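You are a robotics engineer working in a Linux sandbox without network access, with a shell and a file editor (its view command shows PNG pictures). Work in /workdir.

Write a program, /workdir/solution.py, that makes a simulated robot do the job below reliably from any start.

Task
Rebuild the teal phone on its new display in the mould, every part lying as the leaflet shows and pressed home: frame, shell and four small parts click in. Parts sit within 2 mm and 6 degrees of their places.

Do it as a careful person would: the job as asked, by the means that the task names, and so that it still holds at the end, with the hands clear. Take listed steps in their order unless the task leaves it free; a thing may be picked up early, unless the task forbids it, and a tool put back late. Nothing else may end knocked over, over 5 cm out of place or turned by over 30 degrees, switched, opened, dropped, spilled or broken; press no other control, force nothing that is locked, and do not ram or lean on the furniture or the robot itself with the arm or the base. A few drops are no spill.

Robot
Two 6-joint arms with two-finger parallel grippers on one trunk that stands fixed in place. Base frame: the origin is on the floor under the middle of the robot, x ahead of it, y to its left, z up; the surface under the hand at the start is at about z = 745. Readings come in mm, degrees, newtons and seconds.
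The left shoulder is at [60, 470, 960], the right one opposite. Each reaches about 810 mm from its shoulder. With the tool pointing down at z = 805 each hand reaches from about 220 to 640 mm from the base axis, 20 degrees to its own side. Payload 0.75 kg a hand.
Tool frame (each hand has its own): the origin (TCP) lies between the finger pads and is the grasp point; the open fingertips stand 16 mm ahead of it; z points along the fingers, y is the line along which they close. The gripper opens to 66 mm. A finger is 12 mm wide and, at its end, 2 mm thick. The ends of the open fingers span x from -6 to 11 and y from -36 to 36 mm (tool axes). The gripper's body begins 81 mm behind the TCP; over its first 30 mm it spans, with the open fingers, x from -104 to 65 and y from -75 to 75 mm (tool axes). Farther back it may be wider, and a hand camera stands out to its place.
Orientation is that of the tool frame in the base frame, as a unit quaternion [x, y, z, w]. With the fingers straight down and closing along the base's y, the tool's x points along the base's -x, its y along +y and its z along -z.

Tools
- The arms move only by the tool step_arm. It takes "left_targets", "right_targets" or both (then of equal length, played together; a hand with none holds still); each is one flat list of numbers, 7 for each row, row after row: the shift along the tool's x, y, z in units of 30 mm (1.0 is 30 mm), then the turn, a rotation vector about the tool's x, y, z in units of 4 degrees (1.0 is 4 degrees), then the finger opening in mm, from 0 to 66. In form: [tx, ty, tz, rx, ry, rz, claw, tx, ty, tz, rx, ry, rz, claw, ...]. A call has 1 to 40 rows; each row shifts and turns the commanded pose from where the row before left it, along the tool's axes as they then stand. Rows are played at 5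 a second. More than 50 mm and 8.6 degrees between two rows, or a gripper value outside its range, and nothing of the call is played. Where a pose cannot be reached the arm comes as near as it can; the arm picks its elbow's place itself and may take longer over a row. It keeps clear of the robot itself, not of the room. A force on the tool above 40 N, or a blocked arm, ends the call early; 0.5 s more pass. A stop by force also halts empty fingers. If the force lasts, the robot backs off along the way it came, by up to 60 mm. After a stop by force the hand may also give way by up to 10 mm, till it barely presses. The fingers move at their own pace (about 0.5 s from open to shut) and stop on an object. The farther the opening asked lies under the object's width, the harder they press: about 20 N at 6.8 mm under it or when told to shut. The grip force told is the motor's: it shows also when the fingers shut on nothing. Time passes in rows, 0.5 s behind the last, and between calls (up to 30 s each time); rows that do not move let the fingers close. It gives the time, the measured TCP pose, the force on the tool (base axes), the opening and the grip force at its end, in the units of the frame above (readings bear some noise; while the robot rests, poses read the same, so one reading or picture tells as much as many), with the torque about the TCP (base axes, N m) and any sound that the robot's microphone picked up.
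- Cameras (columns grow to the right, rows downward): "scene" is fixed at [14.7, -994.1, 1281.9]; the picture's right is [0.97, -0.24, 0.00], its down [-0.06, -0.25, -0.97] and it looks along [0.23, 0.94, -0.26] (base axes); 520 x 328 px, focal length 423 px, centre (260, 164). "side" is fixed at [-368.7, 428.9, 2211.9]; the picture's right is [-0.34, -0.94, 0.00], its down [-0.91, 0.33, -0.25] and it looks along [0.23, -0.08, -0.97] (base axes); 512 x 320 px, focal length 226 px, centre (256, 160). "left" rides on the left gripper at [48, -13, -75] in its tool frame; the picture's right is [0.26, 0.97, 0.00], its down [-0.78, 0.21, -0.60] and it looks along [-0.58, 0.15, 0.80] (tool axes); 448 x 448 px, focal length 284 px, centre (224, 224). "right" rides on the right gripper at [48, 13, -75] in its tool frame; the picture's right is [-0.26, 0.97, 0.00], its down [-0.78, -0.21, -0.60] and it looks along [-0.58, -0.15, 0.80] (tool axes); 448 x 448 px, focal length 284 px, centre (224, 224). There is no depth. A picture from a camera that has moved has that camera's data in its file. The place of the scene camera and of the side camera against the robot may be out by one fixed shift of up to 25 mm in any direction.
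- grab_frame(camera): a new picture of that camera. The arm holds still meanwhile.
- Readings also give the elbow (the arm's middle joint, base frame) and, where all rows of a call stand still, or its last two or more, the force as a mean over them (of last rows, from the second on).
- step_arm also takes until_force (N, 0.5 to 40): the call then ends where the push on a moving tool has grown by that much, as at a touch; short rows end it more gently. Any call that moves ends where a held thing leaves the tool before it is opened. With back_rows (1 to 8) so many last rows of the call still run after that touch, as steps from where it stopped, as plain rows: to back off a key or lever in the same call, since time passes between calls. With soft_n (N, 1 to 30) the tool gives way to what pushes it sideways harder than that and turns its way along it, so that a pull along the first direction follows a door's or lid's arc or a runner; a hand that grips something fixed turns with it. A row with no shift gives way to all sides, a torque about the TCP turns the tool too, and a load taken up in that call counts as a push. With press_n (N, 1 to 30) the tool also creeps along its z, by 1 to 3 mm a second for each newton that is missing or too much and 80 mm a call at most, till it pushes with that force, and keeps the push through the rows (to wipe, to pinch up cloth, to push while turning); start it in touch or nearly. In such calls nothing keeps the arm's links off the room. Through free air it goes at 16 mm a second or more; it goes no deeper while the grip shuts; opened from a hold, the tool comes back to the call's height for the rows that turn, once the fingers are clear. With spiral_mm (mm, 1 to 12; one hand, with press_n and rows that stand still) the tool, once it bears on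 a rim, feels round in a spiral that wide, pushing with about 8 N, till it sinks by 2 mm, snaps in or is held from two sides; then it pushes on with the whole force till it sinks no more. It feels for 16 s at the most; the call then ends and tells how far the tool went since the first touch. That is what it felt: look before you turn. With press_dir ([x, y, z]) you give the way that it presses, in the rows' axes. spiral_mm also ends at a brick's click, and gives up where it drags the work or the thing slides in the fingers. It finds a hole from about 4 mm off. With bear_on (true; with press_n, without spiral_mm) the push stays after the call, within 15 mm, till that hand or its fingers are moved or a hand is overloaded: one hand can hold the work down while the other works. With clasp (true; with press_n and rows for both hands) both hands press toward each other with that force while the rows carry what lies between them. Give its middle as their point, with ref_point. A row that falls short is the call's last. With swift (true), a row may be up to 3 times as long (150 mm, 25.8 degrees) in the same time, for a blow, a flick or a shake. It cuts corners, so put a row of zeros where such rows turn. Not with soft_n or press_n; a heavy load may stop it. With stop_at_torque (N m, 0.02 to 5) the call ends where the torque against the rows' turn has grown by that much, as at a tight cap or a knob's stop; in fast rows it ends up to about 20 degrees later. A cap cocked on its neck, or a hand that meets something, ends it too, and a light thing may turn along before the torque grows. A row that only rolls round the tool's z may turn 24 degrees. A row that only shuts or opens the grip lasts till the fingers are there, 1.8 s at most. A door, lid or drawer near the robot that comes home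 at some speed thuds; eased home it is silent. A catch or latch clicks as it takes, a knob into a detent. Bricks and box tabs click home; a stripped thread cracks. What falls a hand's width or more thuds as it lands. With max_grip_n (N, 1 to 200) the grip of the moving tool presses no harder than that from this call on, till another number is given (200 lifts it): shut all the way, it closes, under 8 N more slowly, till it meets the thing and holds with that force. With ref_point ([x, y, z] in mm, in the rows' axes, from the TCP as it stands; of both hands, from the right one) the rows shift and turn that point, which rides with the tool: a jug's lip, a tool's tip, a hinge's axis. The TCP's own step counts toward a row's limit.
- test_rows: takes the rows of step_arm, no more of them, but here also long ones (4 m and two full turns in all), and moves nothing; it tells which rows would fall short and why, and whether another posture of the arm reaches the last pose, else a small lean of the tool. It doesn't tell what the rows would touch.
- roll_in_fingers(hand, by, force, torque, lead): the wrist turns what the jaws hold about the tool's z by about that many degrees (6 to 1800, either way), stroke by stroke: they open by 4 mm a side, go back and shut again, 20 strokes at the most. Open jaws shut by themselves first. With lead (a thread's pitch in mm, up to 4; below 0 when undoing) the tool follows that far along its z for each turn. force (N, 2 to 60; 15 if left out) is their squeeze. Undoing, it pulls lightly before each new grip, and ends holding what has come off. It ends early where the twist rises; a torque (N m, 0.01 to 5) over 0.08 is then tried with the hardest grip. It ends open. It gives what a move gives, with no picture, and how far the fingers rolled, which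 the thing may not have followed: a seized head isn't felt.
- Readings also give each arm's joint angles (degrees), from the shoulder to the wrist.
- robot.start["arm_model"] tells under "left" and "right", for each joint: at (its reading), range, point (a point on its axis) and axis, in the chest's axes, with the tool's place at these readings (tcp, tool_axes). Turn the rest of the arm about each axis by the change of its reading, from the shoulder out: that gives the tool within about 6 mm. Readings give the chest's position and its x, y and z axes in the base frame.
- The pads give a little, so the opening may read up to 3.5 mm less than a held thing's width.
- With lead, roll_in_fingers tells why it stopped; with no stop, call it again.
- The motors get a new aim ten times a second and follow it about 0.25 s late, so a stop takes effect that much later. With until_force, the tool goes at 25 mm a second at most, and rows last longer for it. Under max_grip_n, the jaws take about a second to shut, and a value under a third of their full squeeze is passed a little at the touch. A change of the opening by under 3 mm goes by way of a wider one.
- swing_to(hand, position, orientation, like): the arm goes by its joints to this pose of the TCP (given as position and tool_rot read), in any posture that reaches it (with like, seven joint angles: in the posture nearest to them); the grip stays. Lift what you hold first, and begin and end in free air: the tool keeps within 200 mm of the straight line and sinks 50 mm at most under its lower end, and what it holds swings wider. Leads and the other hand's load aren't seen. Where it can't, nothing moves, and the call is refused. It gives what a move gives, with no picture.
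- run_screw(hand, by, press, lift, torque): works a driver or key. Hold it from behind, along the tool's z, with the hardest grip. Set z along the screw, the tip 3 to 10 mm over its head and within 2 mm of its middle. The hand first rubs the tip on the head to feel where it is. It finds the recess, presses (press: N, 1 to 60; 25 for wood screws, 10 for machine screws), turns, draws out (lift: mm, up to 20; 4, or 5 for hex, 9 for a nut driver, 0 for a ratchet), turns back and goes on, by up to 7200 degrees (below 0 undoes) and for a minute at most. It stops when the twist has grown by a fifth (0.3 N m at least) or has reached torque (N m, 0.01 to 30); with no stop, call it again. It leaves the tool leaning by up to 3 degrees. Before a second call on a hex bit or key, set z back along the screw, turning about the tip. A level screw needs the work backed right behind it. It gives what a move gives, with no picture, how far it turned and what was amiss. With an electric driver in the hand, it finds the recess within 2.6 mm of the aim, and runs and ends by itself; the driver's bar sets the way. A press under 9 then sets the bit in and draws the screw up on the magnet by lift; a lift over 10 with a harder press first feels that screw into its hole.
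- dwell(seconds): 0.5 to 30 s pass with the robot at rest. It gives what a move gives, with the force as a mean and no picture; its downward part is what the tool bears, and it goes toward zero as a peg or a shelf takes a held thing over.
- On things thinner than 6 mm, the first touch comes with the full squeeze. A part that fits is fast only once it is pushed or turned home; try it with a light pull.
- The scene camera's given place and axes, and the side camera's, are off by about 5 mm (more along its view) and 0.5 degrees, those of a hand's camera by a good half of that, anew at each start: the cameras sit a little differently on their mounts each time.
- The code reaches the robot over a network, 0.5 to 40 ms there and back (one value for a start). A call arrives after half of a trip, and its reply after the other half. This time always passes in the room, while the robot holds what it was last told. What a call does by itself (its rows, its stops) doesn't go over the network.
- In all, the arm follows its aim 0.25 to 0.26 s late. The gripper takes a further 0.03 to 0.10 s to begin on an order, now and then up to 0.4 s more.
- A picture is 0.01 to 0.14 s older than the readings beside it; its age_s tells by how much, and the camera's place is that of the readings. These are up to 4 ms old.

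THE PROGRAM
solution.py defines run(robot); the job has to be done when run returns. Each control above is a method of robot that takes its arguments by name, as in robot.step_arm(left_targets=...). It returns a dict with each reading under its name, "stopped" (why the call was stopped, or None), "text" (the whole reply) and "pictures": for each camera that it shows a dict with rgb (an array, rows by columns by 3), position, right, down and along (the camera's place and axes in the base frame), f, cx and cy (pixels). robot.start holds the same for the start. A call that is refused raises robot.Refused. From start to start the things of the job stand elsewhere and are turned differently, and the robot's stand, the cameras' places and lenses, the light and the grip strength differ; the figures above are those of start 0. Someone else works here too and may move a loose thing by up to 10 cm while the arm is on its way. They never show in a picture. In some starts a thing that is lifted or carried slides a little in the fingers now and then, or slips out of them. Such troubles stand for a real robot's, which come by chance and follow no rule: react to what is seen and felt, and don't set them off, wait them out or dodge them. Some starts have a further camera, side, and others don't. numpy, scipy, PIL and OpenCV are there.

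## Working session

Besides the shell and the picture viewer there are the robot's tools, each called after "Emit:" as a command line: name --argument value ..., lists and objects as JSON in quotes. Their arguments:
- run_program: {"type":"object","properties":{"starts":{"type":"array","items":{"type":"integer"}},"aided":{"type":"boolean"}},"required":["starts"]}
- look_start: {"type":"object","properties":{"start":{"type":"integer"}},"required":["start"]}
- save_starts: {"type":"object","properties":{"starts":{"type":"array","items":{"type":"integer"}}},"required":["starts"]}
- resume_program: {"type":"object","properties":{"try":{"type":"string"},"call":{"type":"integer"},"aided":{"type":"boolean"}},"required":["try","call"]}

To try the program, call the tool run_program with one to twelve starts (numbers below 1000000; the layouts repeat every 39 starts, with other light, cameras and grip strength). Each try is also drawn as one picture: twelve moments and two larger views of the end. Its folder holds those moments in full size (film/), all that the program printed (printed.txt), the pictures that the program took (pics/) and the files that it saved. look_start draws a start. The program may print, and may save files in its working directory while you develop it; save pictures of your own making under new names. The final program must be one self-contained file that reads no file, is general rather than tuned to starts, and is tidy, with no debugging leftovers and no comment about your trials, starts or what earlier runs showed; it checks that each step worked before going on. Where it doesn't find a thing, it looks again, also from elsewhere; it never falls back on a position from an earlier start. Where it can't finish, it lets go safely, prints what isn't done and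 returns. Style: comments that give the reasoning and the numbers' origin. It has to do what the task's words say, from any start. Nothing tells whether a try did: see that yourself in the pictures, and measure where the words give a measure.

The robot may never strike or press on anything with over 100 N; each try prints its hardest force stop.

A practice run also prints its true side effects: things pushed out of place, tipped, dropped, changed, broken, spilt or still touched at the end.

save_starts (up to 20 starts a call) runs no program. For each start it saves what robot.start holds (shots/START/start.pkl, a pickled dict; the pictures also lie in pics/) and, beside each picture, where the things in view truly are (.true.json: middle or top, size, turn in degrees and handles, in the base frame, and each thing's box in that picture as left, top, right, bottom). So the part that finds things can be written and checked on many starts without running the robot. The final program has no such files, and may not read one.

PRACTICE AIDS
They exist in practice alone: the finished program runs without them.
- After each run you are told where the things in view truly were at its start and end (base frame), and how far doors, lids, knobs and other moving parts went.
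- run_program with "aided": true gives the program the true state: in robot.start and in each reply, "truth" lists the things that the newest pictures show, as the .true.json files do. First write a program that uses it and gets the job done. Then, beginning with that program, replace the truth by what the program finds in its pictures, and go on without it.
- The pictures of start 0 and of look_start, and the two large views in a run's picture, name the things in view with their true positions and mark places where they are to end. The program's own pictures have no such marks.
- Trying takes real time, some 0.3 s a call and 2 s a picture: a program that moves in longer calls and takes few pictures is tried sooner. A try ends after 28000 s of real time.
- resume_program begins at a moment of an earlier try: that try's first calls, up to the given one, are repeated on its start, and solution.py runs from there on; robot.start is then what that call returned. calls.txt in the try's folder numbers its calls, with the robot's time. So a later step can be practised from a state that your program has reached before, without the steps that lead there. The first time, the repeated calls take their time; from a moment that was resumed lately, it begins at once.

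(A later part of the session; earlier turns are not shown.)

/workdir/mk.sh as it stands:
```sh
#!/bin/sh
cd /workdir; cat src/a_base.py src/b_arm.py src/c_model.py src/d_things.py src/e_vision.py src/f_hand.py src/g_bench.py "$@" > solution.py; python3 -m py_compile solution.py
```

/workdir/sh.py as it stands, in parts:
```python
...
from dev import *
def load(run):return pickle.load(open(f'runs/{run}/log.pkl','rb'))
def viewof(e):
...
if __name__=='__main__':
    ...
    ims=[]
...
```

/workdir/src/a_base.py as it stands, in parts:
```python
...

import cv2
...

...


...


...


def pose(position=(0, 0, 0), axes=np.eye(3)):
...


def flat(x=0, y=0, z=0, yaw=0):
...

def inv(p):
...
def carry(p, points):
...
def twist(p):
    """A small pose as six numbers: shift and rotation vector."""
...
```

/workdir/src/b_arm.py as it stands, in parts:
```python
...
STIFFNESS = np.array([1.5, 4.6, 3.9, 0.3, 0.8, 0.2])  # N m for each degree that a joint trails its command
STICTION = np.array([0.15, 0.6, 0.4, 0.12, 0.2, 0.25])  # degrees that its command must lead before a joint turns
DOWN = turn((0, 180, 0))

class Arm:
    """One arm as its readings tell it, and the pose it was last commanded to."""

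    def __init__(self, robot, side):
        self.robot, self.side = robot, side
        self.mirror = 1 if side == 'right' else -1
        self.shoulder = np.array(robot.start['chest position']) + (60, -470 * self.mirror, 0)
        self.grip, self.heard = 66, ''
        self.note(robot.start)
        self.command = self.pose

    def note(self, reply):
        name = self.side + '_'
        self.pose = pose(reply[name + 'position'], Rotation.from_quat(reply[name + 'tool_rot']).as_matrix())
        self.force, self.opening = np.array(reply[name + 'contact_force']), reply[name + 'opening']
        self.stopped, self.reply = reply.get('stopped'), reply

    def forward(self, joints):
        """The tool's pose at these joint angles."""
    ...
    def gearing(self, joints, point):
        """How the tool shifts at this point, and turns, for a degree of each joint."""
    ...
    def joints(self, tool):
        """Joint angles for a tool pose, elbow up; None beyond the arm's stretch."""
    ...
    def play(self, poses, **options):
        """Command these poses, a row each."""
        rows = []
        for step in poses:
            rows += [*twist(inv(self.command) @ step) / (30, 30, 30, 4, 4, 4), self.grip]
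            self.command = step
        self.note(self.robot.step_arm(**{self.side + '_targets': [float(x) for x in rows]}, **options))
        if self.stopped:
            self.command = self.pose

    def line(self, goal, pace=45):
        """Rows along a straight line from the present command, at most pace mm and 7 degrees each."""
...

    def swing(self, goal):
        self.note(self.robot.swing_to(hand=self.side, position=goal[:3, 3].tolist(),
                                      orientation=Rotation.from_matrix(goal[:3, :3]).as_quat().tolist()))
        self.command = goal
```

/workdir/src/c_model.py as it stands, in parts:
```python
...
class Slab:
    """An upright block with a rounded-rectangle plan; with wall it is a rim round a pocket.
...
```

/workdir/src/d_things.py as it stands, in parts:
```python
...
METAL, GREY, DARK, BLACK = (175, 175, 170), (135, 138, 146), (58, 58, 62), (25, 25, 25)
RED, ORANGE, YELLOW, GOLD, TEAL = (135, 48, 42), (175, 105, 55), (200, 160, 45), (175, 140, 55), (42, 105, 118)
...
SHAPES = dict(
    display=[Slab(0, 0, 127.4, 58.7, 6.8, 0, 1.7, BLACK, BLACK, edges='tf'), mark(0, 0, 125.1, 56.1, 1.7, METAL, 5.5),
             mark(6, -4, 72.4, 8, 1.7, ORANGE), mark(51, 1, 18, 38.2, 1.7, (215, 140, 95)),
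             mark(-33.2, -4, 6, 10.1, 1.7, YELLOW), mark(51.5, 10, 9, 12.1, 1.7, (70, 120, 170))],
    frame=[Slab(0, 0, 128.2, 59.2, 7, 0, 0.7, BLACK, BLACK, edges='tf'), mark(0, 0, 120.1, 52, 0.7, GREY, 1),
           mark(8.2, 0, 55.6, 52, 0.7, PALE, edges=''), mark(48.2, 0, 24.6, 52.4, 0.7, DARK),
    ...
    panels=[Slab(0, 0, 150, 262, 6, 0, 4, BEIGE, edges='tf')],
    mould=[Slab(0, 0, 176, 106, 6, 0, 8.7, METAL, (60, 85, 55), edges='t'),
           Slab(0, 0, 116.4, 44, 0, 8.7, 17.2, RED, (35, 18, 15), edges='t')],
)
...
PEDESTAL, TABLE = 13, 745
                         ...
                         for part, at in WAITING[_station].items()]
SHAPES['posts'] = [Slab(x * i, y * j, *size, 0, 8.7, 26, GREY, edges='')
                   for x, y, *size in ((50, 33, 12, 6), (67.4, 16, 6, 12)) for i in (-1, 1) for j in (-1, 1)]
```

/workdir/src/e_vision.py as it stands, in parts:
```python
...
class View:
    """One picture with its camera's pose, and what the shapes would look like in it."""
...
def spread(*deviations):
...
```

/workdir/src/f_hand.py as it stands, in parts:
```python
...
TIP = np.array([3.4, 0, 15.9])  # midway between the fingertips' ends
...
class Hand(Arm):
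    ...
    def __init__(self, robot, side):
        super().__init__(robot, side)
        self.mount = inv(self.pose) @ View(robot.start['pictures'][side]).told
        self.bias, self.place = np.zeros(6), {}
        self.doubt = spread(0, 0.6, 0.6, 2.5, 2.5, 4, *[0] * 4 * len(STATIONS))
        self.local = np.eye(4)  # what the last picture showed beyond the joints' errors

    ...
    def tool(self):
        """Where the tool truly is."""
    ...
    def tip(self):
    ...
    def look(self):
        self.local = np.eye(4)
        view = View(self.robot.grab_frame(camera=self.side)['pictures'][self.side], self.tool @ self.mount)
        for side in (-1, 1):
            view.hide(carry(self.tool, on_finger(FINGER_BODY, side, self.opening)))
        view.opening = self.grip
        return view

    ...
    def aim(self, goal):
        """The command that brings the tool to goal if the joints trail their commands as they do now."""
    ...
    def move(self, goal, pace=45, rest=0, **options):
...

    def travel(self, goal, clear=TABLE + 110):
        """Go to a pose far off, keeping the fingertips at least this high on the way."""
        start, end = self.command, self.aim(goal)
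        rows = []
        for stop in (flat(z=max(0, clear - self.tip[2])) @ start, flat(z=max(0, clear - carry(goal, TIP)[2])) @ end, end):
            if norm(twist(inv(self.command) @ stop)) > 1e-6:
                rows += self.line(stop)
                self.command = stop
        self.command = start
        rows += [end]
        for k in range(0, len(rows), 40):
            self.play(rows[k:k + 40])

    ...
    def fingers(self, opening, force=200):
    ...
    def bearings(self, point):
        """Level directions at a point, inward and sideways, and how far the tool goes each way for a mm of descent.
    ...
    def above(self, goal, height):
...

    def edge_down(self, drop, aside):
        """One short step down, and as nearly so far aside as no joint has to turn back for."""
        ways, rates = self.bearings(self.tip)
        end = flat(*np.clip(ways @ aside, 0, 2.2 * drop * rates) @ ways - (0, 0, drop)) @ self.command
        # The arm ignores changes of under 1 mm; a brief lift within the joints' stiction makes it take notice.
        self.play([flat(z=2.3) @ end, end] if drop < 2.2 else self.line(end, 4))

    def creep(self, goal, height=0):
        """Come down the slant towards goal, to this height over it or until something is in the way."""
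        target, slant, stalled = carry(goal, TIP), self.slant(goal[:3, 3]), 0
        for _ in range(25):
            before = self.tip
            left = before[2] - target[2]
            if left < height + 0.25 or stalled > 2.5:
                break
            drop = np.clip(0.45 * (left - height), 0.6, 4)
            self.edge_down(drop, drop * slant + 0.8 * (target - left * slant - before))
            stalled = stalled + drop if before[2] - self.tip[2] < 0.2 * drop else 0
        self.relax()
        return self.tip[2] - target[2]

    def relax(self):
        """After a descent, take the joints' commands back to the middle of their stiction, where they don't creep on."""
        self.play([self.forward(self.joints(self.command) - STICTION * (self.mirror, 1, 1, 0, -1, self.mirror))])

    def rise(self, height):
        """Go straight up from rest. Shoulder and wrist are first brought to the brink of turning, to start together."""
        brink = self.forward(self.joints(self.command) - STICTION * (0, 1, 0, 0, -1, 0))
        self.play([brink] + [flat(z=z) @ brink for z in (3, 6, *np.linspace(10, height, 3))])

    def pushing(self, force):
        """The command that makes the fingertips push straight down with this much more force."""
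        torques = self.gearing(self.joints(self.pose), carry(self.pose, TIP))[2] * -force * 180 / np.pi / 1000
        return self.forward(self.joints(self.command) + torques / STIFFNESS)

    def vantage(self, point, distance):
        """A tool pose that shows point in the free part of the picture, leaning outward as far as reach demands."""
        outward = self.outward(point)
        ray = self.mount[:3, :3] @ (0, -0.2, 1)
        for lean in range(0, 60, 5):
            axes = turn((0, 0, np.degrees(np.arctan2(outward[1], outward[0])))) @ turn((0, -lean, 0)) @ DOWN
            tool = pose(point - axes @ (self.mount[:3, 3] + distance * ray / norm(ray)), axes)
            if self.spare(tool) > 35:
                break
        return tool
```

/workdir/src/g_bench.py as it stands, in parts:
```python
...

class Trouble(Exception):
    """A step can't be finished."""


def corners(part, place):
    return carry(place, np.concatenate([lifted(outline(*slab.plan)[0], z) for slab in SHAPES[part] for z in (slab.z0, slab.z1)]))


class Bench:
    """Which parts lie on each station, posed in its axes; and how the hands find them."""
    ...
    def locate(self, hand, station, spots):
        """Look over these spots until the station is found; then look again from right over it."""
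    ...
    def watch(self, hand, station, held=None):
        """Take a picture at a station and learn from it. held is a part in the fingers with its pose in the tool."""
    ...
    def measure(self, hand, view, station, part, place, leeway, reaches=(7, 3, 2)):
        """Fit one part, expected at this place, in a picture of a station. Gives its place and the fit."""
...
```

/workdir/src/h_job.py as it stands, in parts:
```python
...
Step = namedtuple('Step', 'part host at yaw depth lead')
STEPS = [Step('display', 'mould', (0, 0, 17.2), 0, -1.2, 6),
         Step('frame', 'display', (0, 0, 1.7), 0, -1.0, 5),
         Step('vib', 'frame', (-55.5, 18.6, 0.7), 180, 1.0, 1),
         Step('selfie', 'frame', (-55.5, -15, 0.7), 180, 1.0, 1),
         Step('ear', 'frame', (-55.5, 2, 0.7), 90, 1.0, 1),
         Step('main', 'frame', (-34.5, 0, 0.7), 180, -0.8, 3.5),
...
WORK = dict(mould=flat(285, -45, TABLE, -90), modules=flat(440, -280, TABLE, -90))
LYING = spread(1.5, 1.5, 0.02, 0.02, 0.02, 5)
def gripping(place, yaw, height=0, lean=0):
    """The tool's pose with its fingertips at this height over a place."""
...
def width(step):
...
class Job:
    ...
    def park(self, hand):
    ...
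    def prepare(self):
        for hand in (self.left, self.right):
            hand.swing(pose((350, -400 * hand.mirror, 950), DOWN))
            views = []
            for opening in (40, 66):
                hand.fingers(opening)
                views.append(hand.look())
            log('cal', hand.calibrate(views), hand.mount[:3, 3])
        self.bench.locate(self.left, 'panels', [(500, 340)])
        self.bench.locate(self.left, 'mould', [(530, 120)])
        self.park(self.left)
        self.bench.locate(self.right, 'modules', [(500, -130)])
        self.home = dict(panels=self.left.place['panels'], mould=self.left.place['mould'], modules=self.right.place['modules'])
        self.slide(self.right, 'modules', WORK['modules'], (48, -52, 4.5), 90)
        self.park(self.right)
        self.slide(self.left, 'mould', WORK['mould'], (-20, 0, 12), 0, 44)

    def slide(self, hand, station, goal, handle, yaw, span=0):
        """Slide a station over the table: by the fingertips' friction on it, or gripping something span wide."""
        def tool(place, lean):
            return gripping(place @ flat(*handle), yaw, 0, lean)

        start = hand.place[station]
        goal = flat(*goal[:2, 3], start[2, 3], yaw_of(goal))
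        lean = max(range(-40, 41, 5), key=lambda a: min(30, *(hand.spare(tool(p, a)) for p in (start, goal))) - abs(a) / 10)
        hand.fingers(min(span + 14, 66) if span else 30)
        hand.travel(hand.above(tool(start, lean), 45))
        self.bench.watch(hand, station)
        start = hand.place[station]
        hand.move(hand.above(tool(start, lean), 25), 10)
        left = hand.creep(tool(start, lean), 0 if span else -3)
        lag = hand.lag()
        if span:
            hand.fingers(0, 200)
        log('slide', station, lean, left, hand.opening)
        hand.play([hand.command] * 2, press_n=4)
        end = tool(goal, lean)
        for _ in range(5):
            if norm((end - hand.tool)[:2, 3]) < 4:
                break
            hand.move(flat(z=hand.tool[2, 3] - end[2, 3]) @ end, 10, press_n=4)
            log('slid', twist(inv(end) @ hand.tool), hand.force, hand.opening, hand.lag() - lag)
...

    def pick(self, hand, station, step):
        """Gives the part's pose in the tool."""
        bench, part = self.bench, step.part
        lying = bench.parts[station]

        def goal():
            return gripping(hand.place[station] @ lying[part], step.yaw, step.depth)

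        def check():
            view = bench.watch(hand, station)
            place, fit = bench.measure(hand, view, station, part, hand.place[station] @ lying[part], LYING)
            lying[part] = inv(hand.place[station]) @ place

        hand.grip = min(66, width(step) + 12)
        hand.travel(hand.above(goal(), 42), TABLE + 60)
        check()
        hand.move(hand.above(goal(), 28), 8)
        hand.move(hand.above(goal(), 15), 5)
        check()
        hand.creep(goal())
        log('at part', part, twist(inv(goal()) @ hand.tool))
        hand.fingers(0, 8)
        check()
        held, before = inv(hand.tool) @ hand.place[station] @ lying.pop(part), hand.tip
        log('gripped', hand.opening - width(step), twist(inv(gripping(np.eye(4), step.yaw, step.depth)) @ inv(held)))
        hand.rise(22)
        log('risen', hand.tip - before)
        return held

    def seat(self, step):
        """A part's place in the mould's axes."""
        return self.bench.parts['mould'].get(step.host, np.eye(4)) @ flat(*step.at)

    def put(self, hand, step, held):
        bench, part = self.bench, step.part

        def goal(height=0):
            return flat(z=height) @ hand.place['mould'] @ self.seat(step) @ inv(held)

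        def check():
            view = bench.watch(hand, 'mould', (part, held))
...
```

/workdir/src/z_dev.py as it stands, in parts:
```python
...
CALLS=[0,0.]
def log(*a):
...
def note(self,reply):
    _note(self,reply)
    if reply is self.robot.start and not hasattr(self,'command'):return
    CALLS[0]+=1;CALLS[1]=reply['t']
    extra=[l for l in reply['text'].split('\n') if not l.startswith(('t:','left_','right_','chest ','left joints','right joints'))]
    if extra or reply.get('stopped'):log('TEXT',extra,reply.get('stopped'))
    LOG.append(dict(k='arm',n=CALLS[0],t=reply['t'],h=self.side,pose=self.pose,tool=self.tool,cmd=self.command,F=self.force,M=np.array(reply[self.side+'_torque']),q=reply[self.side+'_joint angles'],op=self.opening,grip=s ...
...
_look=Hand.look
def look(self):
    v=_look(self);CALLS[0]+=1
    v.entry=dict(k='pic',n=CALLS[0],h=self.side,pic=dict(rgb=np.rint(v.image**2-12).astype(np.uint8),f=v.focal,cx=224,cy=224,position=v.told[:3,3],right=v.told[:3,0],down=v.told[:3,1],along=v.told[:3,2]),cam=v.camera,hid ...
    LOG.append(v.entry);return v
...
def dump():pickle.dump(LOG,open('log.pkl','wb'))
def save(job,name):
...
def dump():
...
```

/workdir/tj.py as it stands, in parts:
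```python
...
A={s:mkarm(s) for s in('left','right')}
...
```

```bash
cd /workdir && cat > an9.py <<'E'
from tj import *
L=load(sys.argv[1])
for a,b in((5,37),(45,74)):
  T=[e for e in L if e['k']=='arm' and a<=e['n']<=b]
  for e in T:
    m=A[e['h']];print(e['n'],e['cmd'][:3,3].round(2),(e['pose'][:3,3]-e['cmd'][:3,3]).round(1),m.joints(e['cmd']).round(2),*e['q'])
E
python3 an9.py 021_start2 | cut -c1-150
```

```text
5 [289.75 -39.01 820.9 ] [-0.5 -2.  -4. ] [ 61.94  36.41  82.58   0.    61.01 -28.06] 61.9 36.8 0.0 82.6 -0.1 61.2 -28.1
6 [289.59 -39.1  820.4 ] [-0.4 -1.9 -3.8] [ 61.95  36.43  82.65   0.    60.92 -28.05] 61.9 36.8 0.0 82.7 -0.1 61.1 -28.1
7 [289.43 -39.18 819.9 ] [-0.2 -1.8 -3.5] [ 61.96  36.45  82.72   0.    60.83 -28.04] 61.9 36.9 0.0 82.7 -0.1 61.0 -28.1
8 [289.27 -39.27 819.4 ] [ 0.  -1.7 -3. ] [ 61.97  36.48  82.79   0.    60.74 -28.03] 61.9 36.9 0.0 82.7 -0.2 61.0 -28.1
9 [289.12 -39.36 818.9 ] [ 0.2 -1.6 -3.4] [ 61.99  36.5   82.85   0.    60.65 -28.01] 61.9 37.0 0.0 82.8 -0.2 60.9 -28.1
10 [288.96 -39.44 818.4 ] [ 0.2 -1.7 -3.1] [ 62.    36.52  82.92   0.    60.56 -28.  ] 61.9 37.0 0.0 82.8 -0.2 60.8 -28.1
11 [288.8  -39.53 817.9 ] [-0.1 -1.6 -3.7] [ 62.01  36.54  82.99   0.    60.47 -27.99] 62.0 37.0 0.0 83.0 -0.2 60.6 -28.1
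12 [288.64 -39.61 817.4 ] [-0.  -1.6 -3.4] [ 62.02  36.57  83.05   0.    60.38 -27.98] 62.0 37.0 0.0 83.0 -0.2 60.6 -28.1
13 [288.48 -39.7  816.9 ] [ 0.1 -1.5 -3.1] [ 62.03  36.59  83.12   0.    60.29 -27.97] 62.0 37.0 0.0 83.0 -0.2 60.6 -28.1
14 [288.32 -39.79 816.4 ] [ 0.5 -1.4 -3.8] [ 62.04  36.61  83.19   0.    60.2  -27.96] 62.0 37.1 0.0 83.0 -0.2 60.4 -28.1
15 [288.17 -39.87 815.9 ] [ 0.5 -1.4 -3.4] [ 62.06  36.64  83.25   0.    60.11 -27.94] 62.0 37.1 0.0 83.1 -0.2 60.4 -28.1
16 [288.01 -39.96 815.4 ] [-0.  -1.7 -3.7] [ 62.07  36.66  83.32   0.    60.02 -27.93] 62.0 37.2 0.0 83.2 -0.2 60.3 -28.1
17 [287.85 -40.05 814.9 ] [ 0.2 -1.8 -3.5] [ 62.08  36.68  83.39   0.    59.93 -27.92] 62.0 37.2 0.0 83.3 -0.2 60.2 -28.1
18 [287.69 -40.13 814.4 ] [ 0.1 -1.8 -3.3] [ 62.09  36.71  83.45   0.    59.84 -27.91] 62.0 37.2 0.0 83.3 -0.2 60.2 -28.1
19 [287.53 -40.22 813.9 ] [ 0.3 -1.7 -3. ] [ 62.1   36.73  83.52   0.    59.75 -27.9 ] 62.0 37.2 0.0 83.4 -0.2 60.1 -28.1
20 [287.37 -40.31 813.4 ] [-0.2 -1.6 -3.4] [ 62.11  36.75  83.58   0.    59.66 -27.89] 62.1 37.2 0.0 83.5 -0.2 59.9 -28.1
21 [287.22 -40.39 812.9 ] [-0.5 -2.7 -6.2] [ 62.13  36.78  83.65   0.    59.57 -27.87] 62.1 37.3 0.0 84.1 -0.2 59.2 -28.1
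22 [286.27 -40.91 809.9 ] [-0.1 -2.2 -5.5] [ 62.2   36.93  84.04   0.    59.04 -27.8 ] 62.1 37.5 0.0 84.2 -0.2 58.9 -28.0
23 [285.32 -41.43 806.9 ] [-0.8 -3.1 -6.3] [ 62.27  37.08  84.42   0.    58.5  -27.73] 62.2 37.6 0.0 84.8 -0.2 58.3 -27.9
24 [284.37 -41.95 803.9 ] [-0.6 -2.8 -6. ] [ 62.34  37.24  84.79   0.    57.97 -27.66] 62.3 37.8 0.0 85.1 -0.2 57.8 -27.8
25 [283.42 -42.46 800.9 ] [ 0.1 -2.2 -5.8] [ 62.41  37.4   85.15   0.    57.44 -27.59] 62.3 38.0 0.0 85.3 -0.2 57.2 -27.8
26 [282.47 -42.98 797.9 ] [-0.6 -2.8 -5.6] [ 62.48  37.57  85.51   0.    56.92 -27.52] 62.4 38.1 0.0 85.9 -0.2 56.7 -27.6
27 [281.52 -43.5  794.9 ] [ 0.1 -2.5 -5.5] [ 62.55  37.75  85.86   0.    56.39 -27.45] 62.5 38.3 0.0 86.1 -0.2 56.2 -27.6
28 [280.57 -44.02 791.9 ] [-0.4 -2.6 -5.6] [ 62.63  37.93  86.2    0.    55.87 -27.37] 62.6 38.5 0.0 86.4 -0.2 55.6 -27.5
29 [279.62 -44.53 788.9 ] [ 0.3 -2.3 -5.4] [ 62.7   38.11  86.54   0.    55.35 -27.3 ] 62.6 38.8 0.0 86.6 -0.2 55.2 -27.5
30 [278.67 -45.05 785.9 ] [-0.3 -2.  -5.7] [ 62.77  38.3   86.87   0.    54.83 -27.23] 62.7 39.0 0.0 87.0 -0.2 54.7 -27.3
31 [277.72 -45.57 782.9 ] [-0.7 -3.  -5.9] [ 62.84  38.5   87.19   0.    54.31 -27.16] 62.8 39.0 0.0 87.5 -0.2 54.0 -27.3
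32 [276.77 -46.09 779.9 ] [ 0.  -2.6 -5.6] [ 62.92  38.7   87.5    0.    53.8  -27.08] 62.8 39.3 0.0 87.7 -0.2 53.6 -27.2
33 [275.82 -46.61 776.9 ] [ 0.1 -2.1 -5.4] [ 62.99  38.9   87.81   0.    53.28 -27.01] 63.0 39.5 0.0 87.9 -0.2 53.2 -27.1
34 [274.87 -47.12 773.9 ] [ 0.1 -2.4 -5.6] [ 63.06  39.11  88.11   0.    52.77 -26.94] 63.0 39.8 0.0 88.1 -0.2 52.7 -27.1
35 [273.92 -47.64 770.9 ] [-0.4 -2.5 -5.7] [ 63.14  39.33  88.41   0.    52.26 -26.86] 63.1 39.9 0.0 88.6 -0.2 52.0 -27.0
36 [272.97 -48.16 767.9 ] [ 0.2 -2.2 -5.4] [ 63.21  39.55  88.7    0.    51.76 -26.79] 63.1 40.2 0.0 88.7 -0.2 51.6 -27.0
37 [272.02 -48.68 764.9 ] [-0.1 -2.3 -4.7] [ 63.29  39.77  88.98   0.    51.25 -26.71] 63.2 40.3 0.0 89.1 -0.2 51.1 -26.8
45 [288.9  -49.86 820.9 ] [-1.8  2.7 -7.3] [-66.24  53.41  50.14   0.    76.45  23.76] 66.3 53.9 0.0 50.6 0.0 76.4 -23.7
46 [288.77 -49.81 820.4 ] [-1.8  3.  -8.2] [-66.25  53.42  50.22   0.    76.36  23.75] 66.3 54.1 0.0 50.5 0.0 76.5 -23.7
47 [288.64 -49.77 819.9 ] [-1.6  3.  -7.8] [-66.26  53.43  50.31  -0.    76.26  23.74] 66.3 54.1 0.0 50.5 0.0 76.5 -23.7
48 [288.51 -49.72 819.4 ] [-1.5  2.9 -7.4] [-66.27  53.43  50.39  -0.    76.17  23.73] 66.3 54.1 0.0 50.5 0.0 76.5 -23.7
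49 [288.38 -49.67 818.9 ] [-1.4  2.9 -7. ] [-66.28  53.44  50.48  -0.    76.08  23.72] 66.3 54.1 0.0 50.5 0.0 76.5 -23.7
50 [288.25 -49.62 818.4 ] [-1.3  2.8 -6.6] [-66.29  53.45  50.56  -0.    75.99  23.71] 66.3 54.1 0.0 50.5 0.0 76.5 -23.7
51 [288.12 -49.57 817.9 ] [-0.9  2.5 -6.2] [-66.3   53.46  50.64  -0.    75.9   23.7 ] 66.3 54.2 0.0 50.5 0.0 76.3 -23.7
52 [287.99 -49.52 817.4 ] [-0.8  2.3 -5.9] [-66.31  53.47  50.72  -0.    75.81  23.69] 66.3 54.2 0.0 50.5 0.0 76.3 -23.7
53 [287.86 -49.47 816.9 ] [-0.7  2.4 -5.6] [-66.32  53.47  50.81  -0.    75.72  23.68] 66.3 54.2 0.0 50.6 0.0 76.3 -23.7
54 [287.73 -49.42 816.4 ] [-0.9  3.  -6.8] [-66.33  53.48  50.89  -0.    75.63  23.67] 66.3 54.2 0.0 50.9 0.0 76.0 -23.7
55 [287.6  -49.38 815.9 ] [-0.8  2.9 -6.4] [-66.34  53.49  50.97  -0.    75.54  23.66] 66.3 54.2 0.0 50.9 0.0 76.0 -23.7
56 [287.47 -49.33 815.4 ] [-0.7  2.8 -6.1] [-66.35  53.5   51.05  -0.    75.45  23.65] 66.3 54.2 0.0 50.9 0.0 76.0 -23.7
57 [287.34 -49.28 814.9 ] [-0.4  2.5 -5.8] [-66.36  53.51  51.13  -0.    75.36  23.64] 66.3 54.2 0.0 50.9 0.0 75.8 -23.7
58 [287.21 -49.23 814.4 ] [-0.6  2.5 -5.7] [-66.37  53.52  51.21   0.    75.27  23.63] 66.3 54.2 0.0 50.9 0.0 75.8 -23.7
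59 [287.08 -49.18 813.9 ] [-0.5  2.5 -5.6] [-66.38  53.53  51.29  -0.    75.18  23.62] 66.3 54.3 0.0 51.0 0.0 75.8 -23.7
60 [286.95 -49.13 813.4 ] [-0.9  3.6 -7.5] [-66.39  53.54  51.37   0.    75.09  23.61] 66.3 54.3 0.0 51.5 0.0 75.4 -23.7
61 [286.82 -49.08 812.9 ] [-0.2  2.1 -7.3] [-66.4   53.55  51.45  -0.    75.    23.6 ] 66.3 54.3 0.0 51.5 0.0 75.0 -23.7
62 [286.04 -48.79 809.9 ] [-0.   3.2 -7.7] [-66.46  53.62  51.91  -0.    74.47  23.54] 66.3 54.3 0.0 52.1 0.0 74.5 -23.7
63 [285.26 -48.5  806.9 ] [-0.2  2.6 -6.9] [-66.52  53.69  52.36  -0.    73.95  23.48] 66.4 54.4 0.0 52.4 0.0 74.0 -23.6
64 [284.48 -48.2  803.9 ] [-0.6  3.3 -7.5] [-66.58  53.77  52.8   -0.    73.43  23.42] 66.5 54.4 0.0 53.0 0.0 73.5 -23.5
65 [283.7  -47.91 800.9 ] [ 0.2  2.6 -7.2] [-66.64  53.86  53.22  -0.    72.92  23.36] 66.5 54.6 0.0 53.3 0.1 73.0 -23.5
66 [282.92 -47.62 797.9 ] [-0.4  3.2 -7.7] [-66.7   53.96  53.64  -0.    72.41  23.3 ] 66.6 54.6 0.0 53.9 0.1 72.4 -23.4
67 [282.14 -47.33 794.9 ] [-0.5  3.  -7. ] [-66.76  54.06  54.04  -0.    71.91  23.24] 66.7 54.7 0.0 54.2 0.1 72.0 -23.4
68 [281.36 -47.03 791.9 ] [-0.7  2.4 -7.4] [-66.82  54.17  54.42  -0.    71.41  23.18] 66.8 54.9 0.0 54.4 0.1 71.5 -23.3
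69 [280.57 -46.74 788.9 ] [-0.2  2.6 -7.1] [-66.88  54.28  54.8   -0.    70.92  23.12] 66.8 55.0 0.0 54.8 0.1 71.0 -23.3
70 [279.79 -46.45 785.9 ] [-0.6  3.2 -7.9] [-66.95  54.4   55.17  -0.    70.43  23.05] 66.8 55.2 0.0 55.3 0.1 70.6 -23.2
71 [279.01 -46.16 782.9 ] [-0.7  2.8 -7.5] [-67.01  54.53  55.52  -0.    69.95  22.99] 66.9 55.2 0.0 55.7 0.1 70.0 -23.1
72 [278.23 -45.86 779.9 ] [-0.   2.6 -7.1] [-67.07  54.67  55.86  -0.    69.47  22.93] 66.9 55.5 0.0 55.7 0.1 69.6 -23.1
73 [277.45 -45.57 776.9 ] [-0.4  3.4 -7.8] [-67.13  54.81  56.2   -0.    69.    22.87] 67.0 55.5 0.0 56.4 0.1 69.0 -23.1
74 [276.67 -45.28 773.9 ] [-0.4  3.5 -7.2] [-67.19  54.95  56.52  -0.    68.53  22.81] 67.1 55.6 0.0 56.7 0.1 68.5 -23.0
```

```bash
cd /workdir
python3 - <<'E'
import re
p='src/b_arm.py';s=open(p).read()
s=s.replace('''        self.grip, self.heard = 66, ''
        self.note(robot.start)
        self.command = self.pose
''','''        self.grip, self.span, self.clicks = 66, None, 0  # span: the opening while a part is held
        self.note(robot.start)
        self.command = self.pose
''')
s=s.replace('''        self.stopped, self.reply = reply.get('stopped'), reply
''','''        self.listen(reply)

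    def listen(self, reply):
        self.clicks += sum(line.count('snap') + line.count('click') for line in reply['text'].split('\\n') if 'heard' in line)

    def moved(self, reply):
        """Take in the reply to a move, and raise what went wrong in it."""
        self.note(reply)
        stopped = reply.get('stopped') or ''
        if stopped:
            self.command = self.pose
        if self.span is not None and ('left the tool' in stopped or self.opening < self.span - 2.5):
            self.span = None
            raise Slipped('the part slipped from the fingers')
        if stopped and 'left the tool' not in stopped:
            raise Trouble(stopped)
''')
s=s.replace('''        self.note(self.robot.step_arm(**{self.side + '_targets': [float(x) for x in rows]}, **options))
        if self.stopped:
            self.command = self.pose
''','''        self.moved(self.robot.step_arm(**{self.side + '_targets': [float(x) for x in rows]}, **options))
''')
s=s[:s.index('    def swing(self')]+'''    def swing(self, goal):
        """Go to a pose by the joints. This hits their angles several times more exactly than rows do."""
        like = np.insert(self.joints(goal) * (self.mirror, 1, 1, self.mirror, 1, self.mirror), 2, 0)
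        reply = self.robot.swing_to(hand=self.side, position=goal[:3, 3].tolist(), like=like.tolist(),
                                    orientation=Rotation.from_matrix(goal[:3, :3]).as_quat().tolist())
        self.command = goal
        self.moved(reply)
'''
s=s.replace('''class Arm:''','''class Trouble(Exception):
    """A step can't be finished as planned."""


class Slipped(Trouble):
    """The held part has left the fingers."""


class Arm:''')
open(p,'w').write(s)
p='src/g_bench.py';s=open(p).read()
s=s.replace('''class Trouble(Exception):
    """A step can't be finished."""


''','')
open(p,'w').write(s)
p='src/d_things.py';s=open(p).read()
s=s.replace('Slab(0, 0, 176, 106, 6, 0, 8.7,','Slab(0, 0, 176, 106, 6, 0, 13.2,').replace('0, 8.7, 17.2, RED','0, 13.2, 22, RED').replace('*size, 0, 8.7, 26, GREY','*size, 0, 13.2, 27, GREY')
open(p,'w').write(s)
p='src/f_hand.py';s=open(p).read()
s=s.replace('''        view = View(self.robot.grab_frame(camera=self.side)['pictures'][self.side], self.tool @ self.mount)
''','''        reply = self.robot.grab_frame(camera=self.side)
        self.note(reply)
        view = View(reply['pictures'][self.side], self.tool @ self.mount)
''')
a=s.index('    def edge_down');b=s.index('    def vantage')
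s=s[:a]+'''    def edge_down(self, drop, aside):
        """One short step down, and as nearly so far aside as no joint has to turn back for."""
        ways, rates = self.bearings(self.tip)
        self.swing(flat(*np.clip(ways @ aside, 0, 2.2 * drop * rates) @ ways - (0, 0, drop)) @ self.command)

    def run_in(self, goal, height):
        """Come down from some 15 mm higher to this height over goal, which takes up the slack in the joints."""
        self.swing(self.aim(self.above(goal, height + 7)))
        self.swing(self.aim(self.above(goal, height)))
        self.idle = self.force[2]

    def creep(self, goal, height=0, slanting=True):
        """Come down towards goal, to this height over it or until something is in the way. Gives the height left."""
        target, slant = carry(goal, TIP), self.slant(goal[:3, 3]) if slanting else np.array([0, 0, -1])
        for _ in range(25):
            left = self.tip[2] - target[2]
            if left < height + 0.35 or self.force[2] > self.idle + 3:
                break
            drop = np.clip(0.55 * (left - height), 0.9, 4)
            self.edge_down(drop, drop * slant + 0.7 * (target - left * slant - self.tip))
        return self.tip[2] - target[2]

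    def relax(self):
        """After a descent, take the joints' commands back to the middle of their stiction, where they don't creep on."""
        self.swing(self.forward(self.joints(self.command) - STICTION * (self.mirror, 1, 1, 0, -1, self.mirror)))

    def rise(self, height):
        """Go straight up from rest. Shoulder and wrist are first brought to the brink of turning, to start together."""
        self.swing(self.forward(self.joints(self.command) - STICTION * (0, 1, 0, 0, -1, 0)))
        self.swing(flat(z=8) @ self.command)
        self.swing(flat(z=height - 8) @ self.command)

    def push(self, force):
        """Make the fingertips push straight down with this much more force."""
        torques = self.gearing(self.joints(self.pose), carry(self.pose, TIP))[2] * -force * 180 / np.pi / 1000
        self.swing(self.forward(self.joints(self.command) + torques / STIFFNESS))

'''+s[b:]
s=s.replace('''        self.local = np.eye(4)  # what the last''','''        self.idle = 0  # the upward force read while descending freely, which is the joints' friction
        self.local = np.eye(4)  # what the last''')
open(p,'w').write(s)
p='src/z_dev.py';s=open(p).read()
s=s.replace("v=_look(self);CALLS[0]+=1","v=_look(self)").replace("not l.startswith(('t:',","not l.startswith(('t:','picture',")
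open(p,'w').write(s)
E
grep -n "grab_frame" -A3 runs/017_start2/calls.txt | head -8; python3 - <<'E'
import pickle
s=pickle.load(open('/workdir/shots/0/start.pkl','rb'));print(s.keys());print(s['text'][-600:])
E
```

```text
3:3 2.4 s grab_frame
4-4 3.3 s step_arm
5:5 3.3 s grab_frame
6-6 5.3 s swing_to
7-7 6.3 s step_arm
8:8 6.3 s grab_frame
9-9 7.2 s step_arm
10:10 7.2 s grab_frame
dict_keys(['stopped', 'text', 't', 'left_position', 'left_tool_rot', 'left_contact_force', 'left_torque', 'left_opening', 'left_finger_force', 'left_joint angles', 'left_elbow', 'right_position', 'right_tool_rot', 'right_contact_force', 'right_torque', 'right_opening', 'right_finger_force', 'right_joint angles', 'right_elbow', 'chest position', 'chest axes', 'pictures', 'arm_model'])
act_force: [0.2, -0.3, -0.3]
left_torque: [-0.04, 0.02, -0.01]
left_opening: 66.2
left_finger_force: 0.0
left_joint angles: [40.1, 5.6, 0.0, 80.2, -0.1, 95.1, 40.0]
left_elbow: [130.7, 412.9, 1255.3]
right_position: [330.8, -121.2, 1019.9]
right_tool_rot: [-0.002, 1.0, -0.007, -0.004]
right_contact_force: [-0.3, 0.0, -0.8]
right_torque: [0.05, -0.02, 0.02]
right_opening: 66.2
right_finger_force: 0.0
right_joint angles: [52.2, 17.1, 0.0, 74.8, 0.0, 89.1, 51.9]
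right_elbow: [149.1, -353.8, 1226.8]
chest position: [-0.0, -0.0, 959.9]
chest axes: [[1.0, 0.0, 0.0], [0.0, 1.0, 0.0], [0.0, 0.0, 1.0]]
```

```bash
cd /workdir && python3 - <<'E'
p='src/h_job.py';s=open(p).read()
s=s.replace("(0, 0, 17.2), 0, -1.2, 6)","(0, 0, 22), 0, -1.2, 5.5)").replace("(-20, 0, 12), 0, 44)","(-20, 0, 16.5), 0, 44)")
s=s.replace('''        hand.fingers(min(span + 14, 66) if span else 30)
        hand.travel(hand.above(tool(start, lean), 45))
        self.bench.watch(hand, station)
        start = hand.place[station]
        hand.move(hand.above(tool(start, lean), 25), 10)
        left = hand.creep(tool(start, lean), 0 if span else -3)
        lag = hand.lag()
''','''        hand.fingers(min(span + 14, 66) if span else 30)
        hand.travel(hand.above(tool(start, lean), 40))
        self.bench.watch(hand, station)
        start = hand.place[station]
        hand.run_in(tool(start, lean), 20)
        left = hand.creep(tool(start, lean), 0 if span else -3)
        hand.relax()
        lag = hand.lag()
''')
a=s.index('    def pick(')
s=s[:a]+'''    def pick(self, hand, station, step):
        """Gives the part's pose in the tool."""
        bench, part = self.bench, step.part
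        lying = bench.parts[station]

        def goal():
            return gripping(hand.place[station] @ lying[part], step.yaw, step.depth)

        def check():
            view = bench.watch(hand, station)
            place, fit = bench.measure(hand, view, station, part, hand.place[station] @ lying[part], LYING)
            lying[part] = inv(hand.place[station]) @ place

        hand.grip = min(66, width(step) + 12)
        hand.travel(hand.above(goal(), 32), TABLE + 45)
        check()
        hand.run_in(goal(), 14)
        check()
        hand.creep(goal())
        hand.relax()
        log('at part', part, twist(inv(goal()) @ hand.tool))
        hand.fingers(0, 8)
        check()
        held, before = inv(hand.tool) @ hand.place[station] @ lying.pop(part), hand.tip
        log('gripped', hand.opening - width(step), twist(inv(gripping(np.eye(4), step.yaw, step.depth)) @ inv(held)))
        hand.span = hand.opening
        hand.rise(30)
        log('risen', hand.tip - before)
        return held

    def seat(self, step):
        """A part's place in the mould's axes."""
        return self.bench.parts['mould'].get(step.host, np.eye(4)) @ flat(*step.at)

    def put(self, hand, step, held):
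        bench, part = self.bench, step.part

        def goal(height=0):
            return flat(z=height) @ hand.place['mould'] @ self.seat(step) @ inv(held)

        def check():
            view = bench.watch(hand, 'mould', (part, held))
            axes = pose(axes=(inv(held) @ pose(axes=DOWN))[:3, :3])
            change = np.kron(np.eye(2), axes[:3, :3])
            place, fit = bench.measure(hand, view, 'mould', part, hand.tool @ held, change @ spread(0.7, 0.3, 0.2, 0.3, 2, 1) @ change.T)
            return inv(hand.tool) @ place

        def off():
            return twist(inv(hand.place['mould'] @ self.seat(step)) @ hand.tool @ held)

        hand.travel(hand.above(goal(step.lead), 32), TABLE + 45, 25)
        log('carried', hand.opening - width(step))
        held = check()
        hand.run_in(goal(step.lead), 14)
        held = check()
        hand.creep(goal(step.lead))
        log('at lead', part, off())
        hand.creep(goal(), -3, False)
        log('down', off(), hand.force, hand.idle)
        hand.push(3)
        log('pushed', off(), hand.force)
        hand.push(-6)
        hand.relax()
        log('relaxed', off(), hand.force)
        check()
        hand.span = None
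        hand.fingers(max(hand.opening + 3.2, width(step) + (3 if width(step) < 50 else 7)))
        log('let go', off())
        bench.parts['mould'][part] = self.seat(step)
        before = hand.tip
        hand.rise(25)
        log('risen', hand.tip - before)
        hand.fingers(66)
        self.inspect(hand, step)

    def preview(self, hand, step):
        hand.travel(hand.above(gripping(hand.place['mould'] @ self.seat(step), step.yaw), 60), TABLE + 80)
        self.bench.watch(hand, 'mould')

    def inspect(self, hand, step):
        view = self.bench.watch(hand, 'mould')
        seat = hand.place['mould'] @ self.seat(step)
        place, fit = self.bench.measure(hand, view, 'mould', step.part, seat, LYING)
        self.bench.measure(hand, view, 'mould', step.part, place, spread(1, 1, 1, 5, 5, 3), (3, 2))
        if fit.share > 0.5:
            self.bench.parts['mould'][step.part] = inv(hand.place['mould']) @ place

    def press(self, hand, step, at, yaw, forces):
        top = max(slab.z1 for slab in SHAPES[step.part] if np.all(np.abs(np.subtract(slab.plan[:2], at)) < np.divide(slab.plan[2:4], 2) + 2.5))

        def goal():
            return gripping(hand.place['mould'] @ self.bench.parts['mould'][step.part] @ flat(*at), yaw, top)

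        hand.grip = 0
        hand.move(hand.above(goal(), 28), 15, max_grip_n=8)
        hand.run_in(goal(), 10)
        hand.creep(goal(), -3)
        log('touch', step.part, at, twist(inv(goal()) @ hand.tool), hand.force)
        done = 0
        for force in forces:
            hand.push(force - done)
            done = force
            log('  press', force, twist(inv(goal()) @ hand.tool), hand.force)
        hand.push(-done - 3)
        hand.relax()
        log('  eased', twist(inv(goal()) @ hand.tool), hand.force)
        hand.rise(25)
'''
open(p,'w').write(s)
p='src/f_hand.py';s=open(p).read()
s=s.replace("def travel(self, goal, clear=TABLE + 110):","def travel(self, goal, clear=TABLE + 110, pace=45):").replace("rows += self.line(stop)","rows += self.line(stop, pace)")
open(p,'w').write(s)
E
cat > x3.py <<'E'
def run(robot):
  try:
    J=Job(robot);J.prepare();save(J,'prepared')
    for step in STEPS[:2]:
        if step.part=='display':J.preview(J.left,step)
        held=J.pick(J.left,'panels',step);J.put(J.left,step,held);save(J,step.part)
    J.park(J.left);J.bench.locate(J.right,'mould',[WORK['mould'][:2,3]]);save(J,'right')
    for step in STEPS[2:-2]:
        held=J.pick(J.right,'modules',step);J.put(J.right,step,held)
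        J.press(J.right,step,(0,0),step.yaw,(4,8,12));J.right.fingers(66);J.inspect(J.right,step);save(J,step.part)
  except Trouble as e:log('TROUBLE',repr(e))
  finally:dump()
E
./mk.sh src/h_job.py src/z_dev.py x3.py
```

```text
(no output)
```

Emit:
run_program --starts '[2,0,12]'

```text
start 2: the program crashed; ended at 2 s after 3 calls; force stops 0; side effects: none; picture: runs/022_start2/film.png
truly, at the start (base frame, mm): small display middle [404.0, 367.0, 759.0], turned -100.0 degrees; earpiece middle [425.0, -142.0, 760.0], turned -83.0 degrees; selfie camera middle [431.0, -187.0, 760.0], turned -83.0 degrees; vibration motor middle [420.0, -96.0, 760.0], turned -83.0 degrees; main board middle [554.0, -86.0, 759.0], turned -83.0 degrees; charging board middle [560.0, -141.0, 760.0], turned -83.0 degrees; headphone jack middle [437.0, -239.0, 760.0], turned -83.0 degrees; slim battery middle [569.0, -215.0, 760.0], turned -83.0 degrees; mid frame middle [493.0, 351.0, 760.0], turned -100.0 degrees; main camera middle [475.0, -89.0, 760.0], turned -83.0 degrees; shield lid middle [482.0, -141.0, 759.0], turned -83.0 degrees; loudspeaker middle [488.0, -194.0, 760.0], turned -83.0 degrees; teal phone shell middle [581.0, 334.0, 762.0], turned -100.0 degrees; module rest middle [507.0, -164.0, 751.0], turned -83.0 degrees; display mould middle [510.0, 105.0, 758.0], turned -90.0 degrees; panel rest middle [493.0, 351.0, 751.0], turned -100.0 degrees
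truly, at the end (base frame, mm): small display middle [404.0, 367.0, 759.0], turned -100.0 degrees; earpiece middle [425.0, -142.0, 760.0], turned -83.0 degrees; selfie camera middle [431.0, -187.0, 760.0], turned -83.0 degrees; vibration motor middle [420.0, -96.0, 760.0], turned -83.0 degrees; main board middle [554.0, -86.0, 759.0], turned -83.0 degrees; charging board middle [560.0, -141.0, 760.0], turned -83.0 degrees; headphone jack middle [437.0, -239.0, 760.0], turned -83.0 degrees; slim battery middle [569.0, -215.0, 760.0], turned -83.0 degrees; mid frame middle [493.0, 351.0, 760.0], turned -100.0 degrees; main camera middle [475.0, -89.0, 760.0], turned -83.0 degrees; shield lid middle [482.0, -141.0, 759.0], turned -83.0 degrees; loudspeaker middle [488.0, -194.0, 760.0], turned -83.0 degrees; teal phone shell middle [581.0, 334.0, 762.0], turned -100.0 degrees; panel rest middle [493.0, 351.0, 751.0], turned -100.0 degrees; module rest middle [507.0, -164.0, 751.0], turned -83.0 degrees; display mould middle [510.0, 105.0, 758.0], turned -90.0 degrees
Traceback (most recent call last):
  File "solution.py", line 1031, in run
    J=Job(robot);J.prepare();save(J,'prepared')
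                 ~~~~~~~~~^^
  File "solution.py", line 836, in prepare
    views.append(hand.look())
                 ~~~~~~~~~^^
  File "solution.py", line 1008, in look
    v=_look(self)
  File "solution.py", line 566, in look
    self.note(reply)
    ~~~~~~~~~^^^^^^^
  File "solution.py", line 999, in note
    _note(self,reply)
    ~~~~~^^^^^^^^^^^^
  File "solution.py", line 86, in note
    self.pose = pose(reply[name + 'position'], Rotation.from_quat(reply[name + 'tool_rot']).as_matrix())
                     ~~~~~^^^^^^^^^^^^^^^^^^^
KeyError: 'left_position'

start 0: the program crashed; ended at 3 s after 3 calls; force stops 0; side effects: none; picture: runs/022_start0/film.png
truly, at the start (base frame, mm): small display middle [418.0, 302.0, 759.0], turned -89.0 degrees; earpiece middle [405.0, -158.0, 760.0], turned -66.0 degrees; selfie camera middle [424.0, -200.0, 760.0], turned -66.0 degrees; vibration motor middle [387.0, -116.0, 760.0], turned -66.0 degrees; main board middle [511.0, -67.0, 759.0], turned -66.0 degrees; charging board middle [534.0, -118.0, 760.0], turned -66.0 degrees; headphone jack middle [445.0, -247.0, 760.0], turned -66.0 degrees; slim battery middle [564.0, -185.0, 760.0], turned -66.0 degrees; mid frame middle [508.0, 303.0, 760.0], turned -89.0 degrees; main camera middle [438.0, -93.0, 760.0], turned -66.0 degrees; shield lid middle [459.0, -141.0, 759.0], turned -66.0 degrees; loudspeaker middle [481.0, -190.0, 760.0], turned -66.0 degrees; teal phone shell middle [598.0, 305.0, 762.0], turned -89.0 degrees; camera glass middle [502.0, -237.0, 759.0], turned -66.0 degrees; module rest middle [490.0, -155.0, 751.0], turned -66.0 degrees; panel rest middle [508.0, 303.0, 751.0], turned -89.0 degrees
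truly, at the end (base frame, mm): small display middle [418.0, 302.0, 759.0], turned -89.0 degrees; earpiece middle [405.0, -158.0, 760.0], turned -66.0 degrees; selfie camera middle [424.0, -200.0, 760.0], turned -66.0 degrees; vibration motor middle [387.0, -116.0, 760.0], turned -66.0 degrees; main board middle [511.0, -67.0, 759.0], turned -66.0 degrees; charging board middle [534.0, -118.0, 760.0], turned -66.0 degrees; headphone jack middle [445.0, -247.0, 760.0], turned -66.0 degrees; slim battery middle [564.0, -185.0, 760.0], turned -66.0 degrees; mid frame middle [508.0, 303.0, 760.0], turned -89.0 degrees; main camera middle [438.0, -93.0, 760.0], turned -66.0 degrees; shield lid middle [459.0, -141.0, 759.0], turned -66.0 degrees; loudspeaker middle [481.0, -190.0, 760.0], turned -66.0 degrees; teal phone shell middle [598.0, 305.0, 762.0], turned -89.0 degrees; camera glass middle [502.0, -237.0, 759.0], turned -66.0 degrees; panel rest middle [508.0, 303.0, 751.0], turned -89.0 degrees; module rest middle [490.0, -155.0, 751.0], turned -66.0 degrees
Traceback (most recent call last):
  File "solution.py", line 1031, in run
    J=Job(robot);J.prepare();save(J,'prepared')
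                 ~~~~~~~~~^^
  File "solution.py", line 836, in prepare
    views.append(hand.look())
                 ~~~~~~~~~^^
  File "solution.py", line 1008, in look
    v=_look(self)
  File "solution.py", line 566, in look
    self.note(reply)
    ~~~~~~~~~^^^^^^^
  File "solution.py", line 999, in note
    _note(self,reply)
    ~~~~~^^^^^^^^^^^^
  File "solution.py", line 86, in note
    self.pose = pose(reply[name + 'position'], Rotation.from_quat(reply[name + 'tool_rot']).as_matrix())
                     ~~~~~^^^^^^^^^^^^^^^^^^^
KeyError: 'left_position'

start 12: the program crashed; ended at 3 s after 3 calls; force stops 0; side effects: none; picture: runs/022_start12/film.png
truly, at the start (base frame, mm): small display middle [391.0, 335.0, 759.0], turned -68.0 degrees; main board middle [612.0, -63.0, 759.0], turned -88.0 degrees; slim battery middle [616.0, -193.0, 760.0], turned -88.0 degrees; mid frame middle [475.0, 368.0, 760.0], turned -68.0 degrees; teal phone shell middle [559.0, 401.0, 762.0], turned -68.0 degrees; panel rest middle [475.0, 368.0, 751.0], turned -68.0 degrees; display mould middle [510.0, 105.0, 758.0], turned -90.0 degrees; red phone middle [650.0, -675.0, 785.0], turned -90.0 degrees; yellow phone middle [650.0, -765.0, 785.0], turned -90.0 degrees
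truly, at the end (base frame, mm): small display middle [391.0, 335.0, 759.0], turned -68.0 degrees; main board middle [612.0, -63.0, 759.0], turned -88.0 degrees; slim battery middle [616.0, -193.0, 760.0], turned -88.0 degrees; mid frame middle [475.0, 368.0, 760.0], turned -68.0 degrees; teal phone shell middle [559.0, 401.0, 762.0], turned -68.0 degrees; panel rest middle [475.0, 368.0, 751.0], turned -68.0 degrees; display mould middle [510.0, 105.0, 758.0], turned -90.0 degrees; red phone middle [650.0, -675.0, 785.0], turned -90.0 degrees; yellow phone middle [650.0, -765.0, 785.0], turned -90.0 degrees
Traceback (most recent call last):
  File "solution.py", line 1031, in run
    J=Job(robot);J.prepare();save(J,'prepared')
                 ~~~~~~~~~^^
  File "solution.py", line 836, in prepare
    views.append(hand.look())
                 ~~~~~~~~~^^
  File "solution.py", line 1008, in look
    v=_look(self)
  File "solution.py", line 566, in look
    self.note(reply)
    ~~~~~~~~~^^^^^^^
  File "solution.py", line 999, in note
    _note(self,reply)
    ~~~~~^^^^^^^^^^^^
  File "solution.py", line 86, in note
    self.pose = pose(reply[name + 'position'], Rotation.from_quat(reply[name + 'tool_rot']).as_matrix())
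                     ~~~~~^^^^^^^^^^^^^^^^^^^
KeyError: 'left_position'
```

```bash
cd /workdir && python3 - <<'E'
p='src/f_hand.py';s=open(p).read()
s=s.replace("        self.note(reply)\n        view =","        self.listen(reply)\n        view =")
open(p,'w').write(s)
p='src/z_dev.py';s=open(p).read()
s=s.replace("v=_look(self)\n","v=_look(self);CALLS[0]+=1\n")
open(p,'w').write(s)
E
./mk.sh src/h_job.py src/z_dev.py x3.py; python3 -m pyflakes solution.py 2>&1 | head
```

```text
python3.13: No module named pyflakes
```

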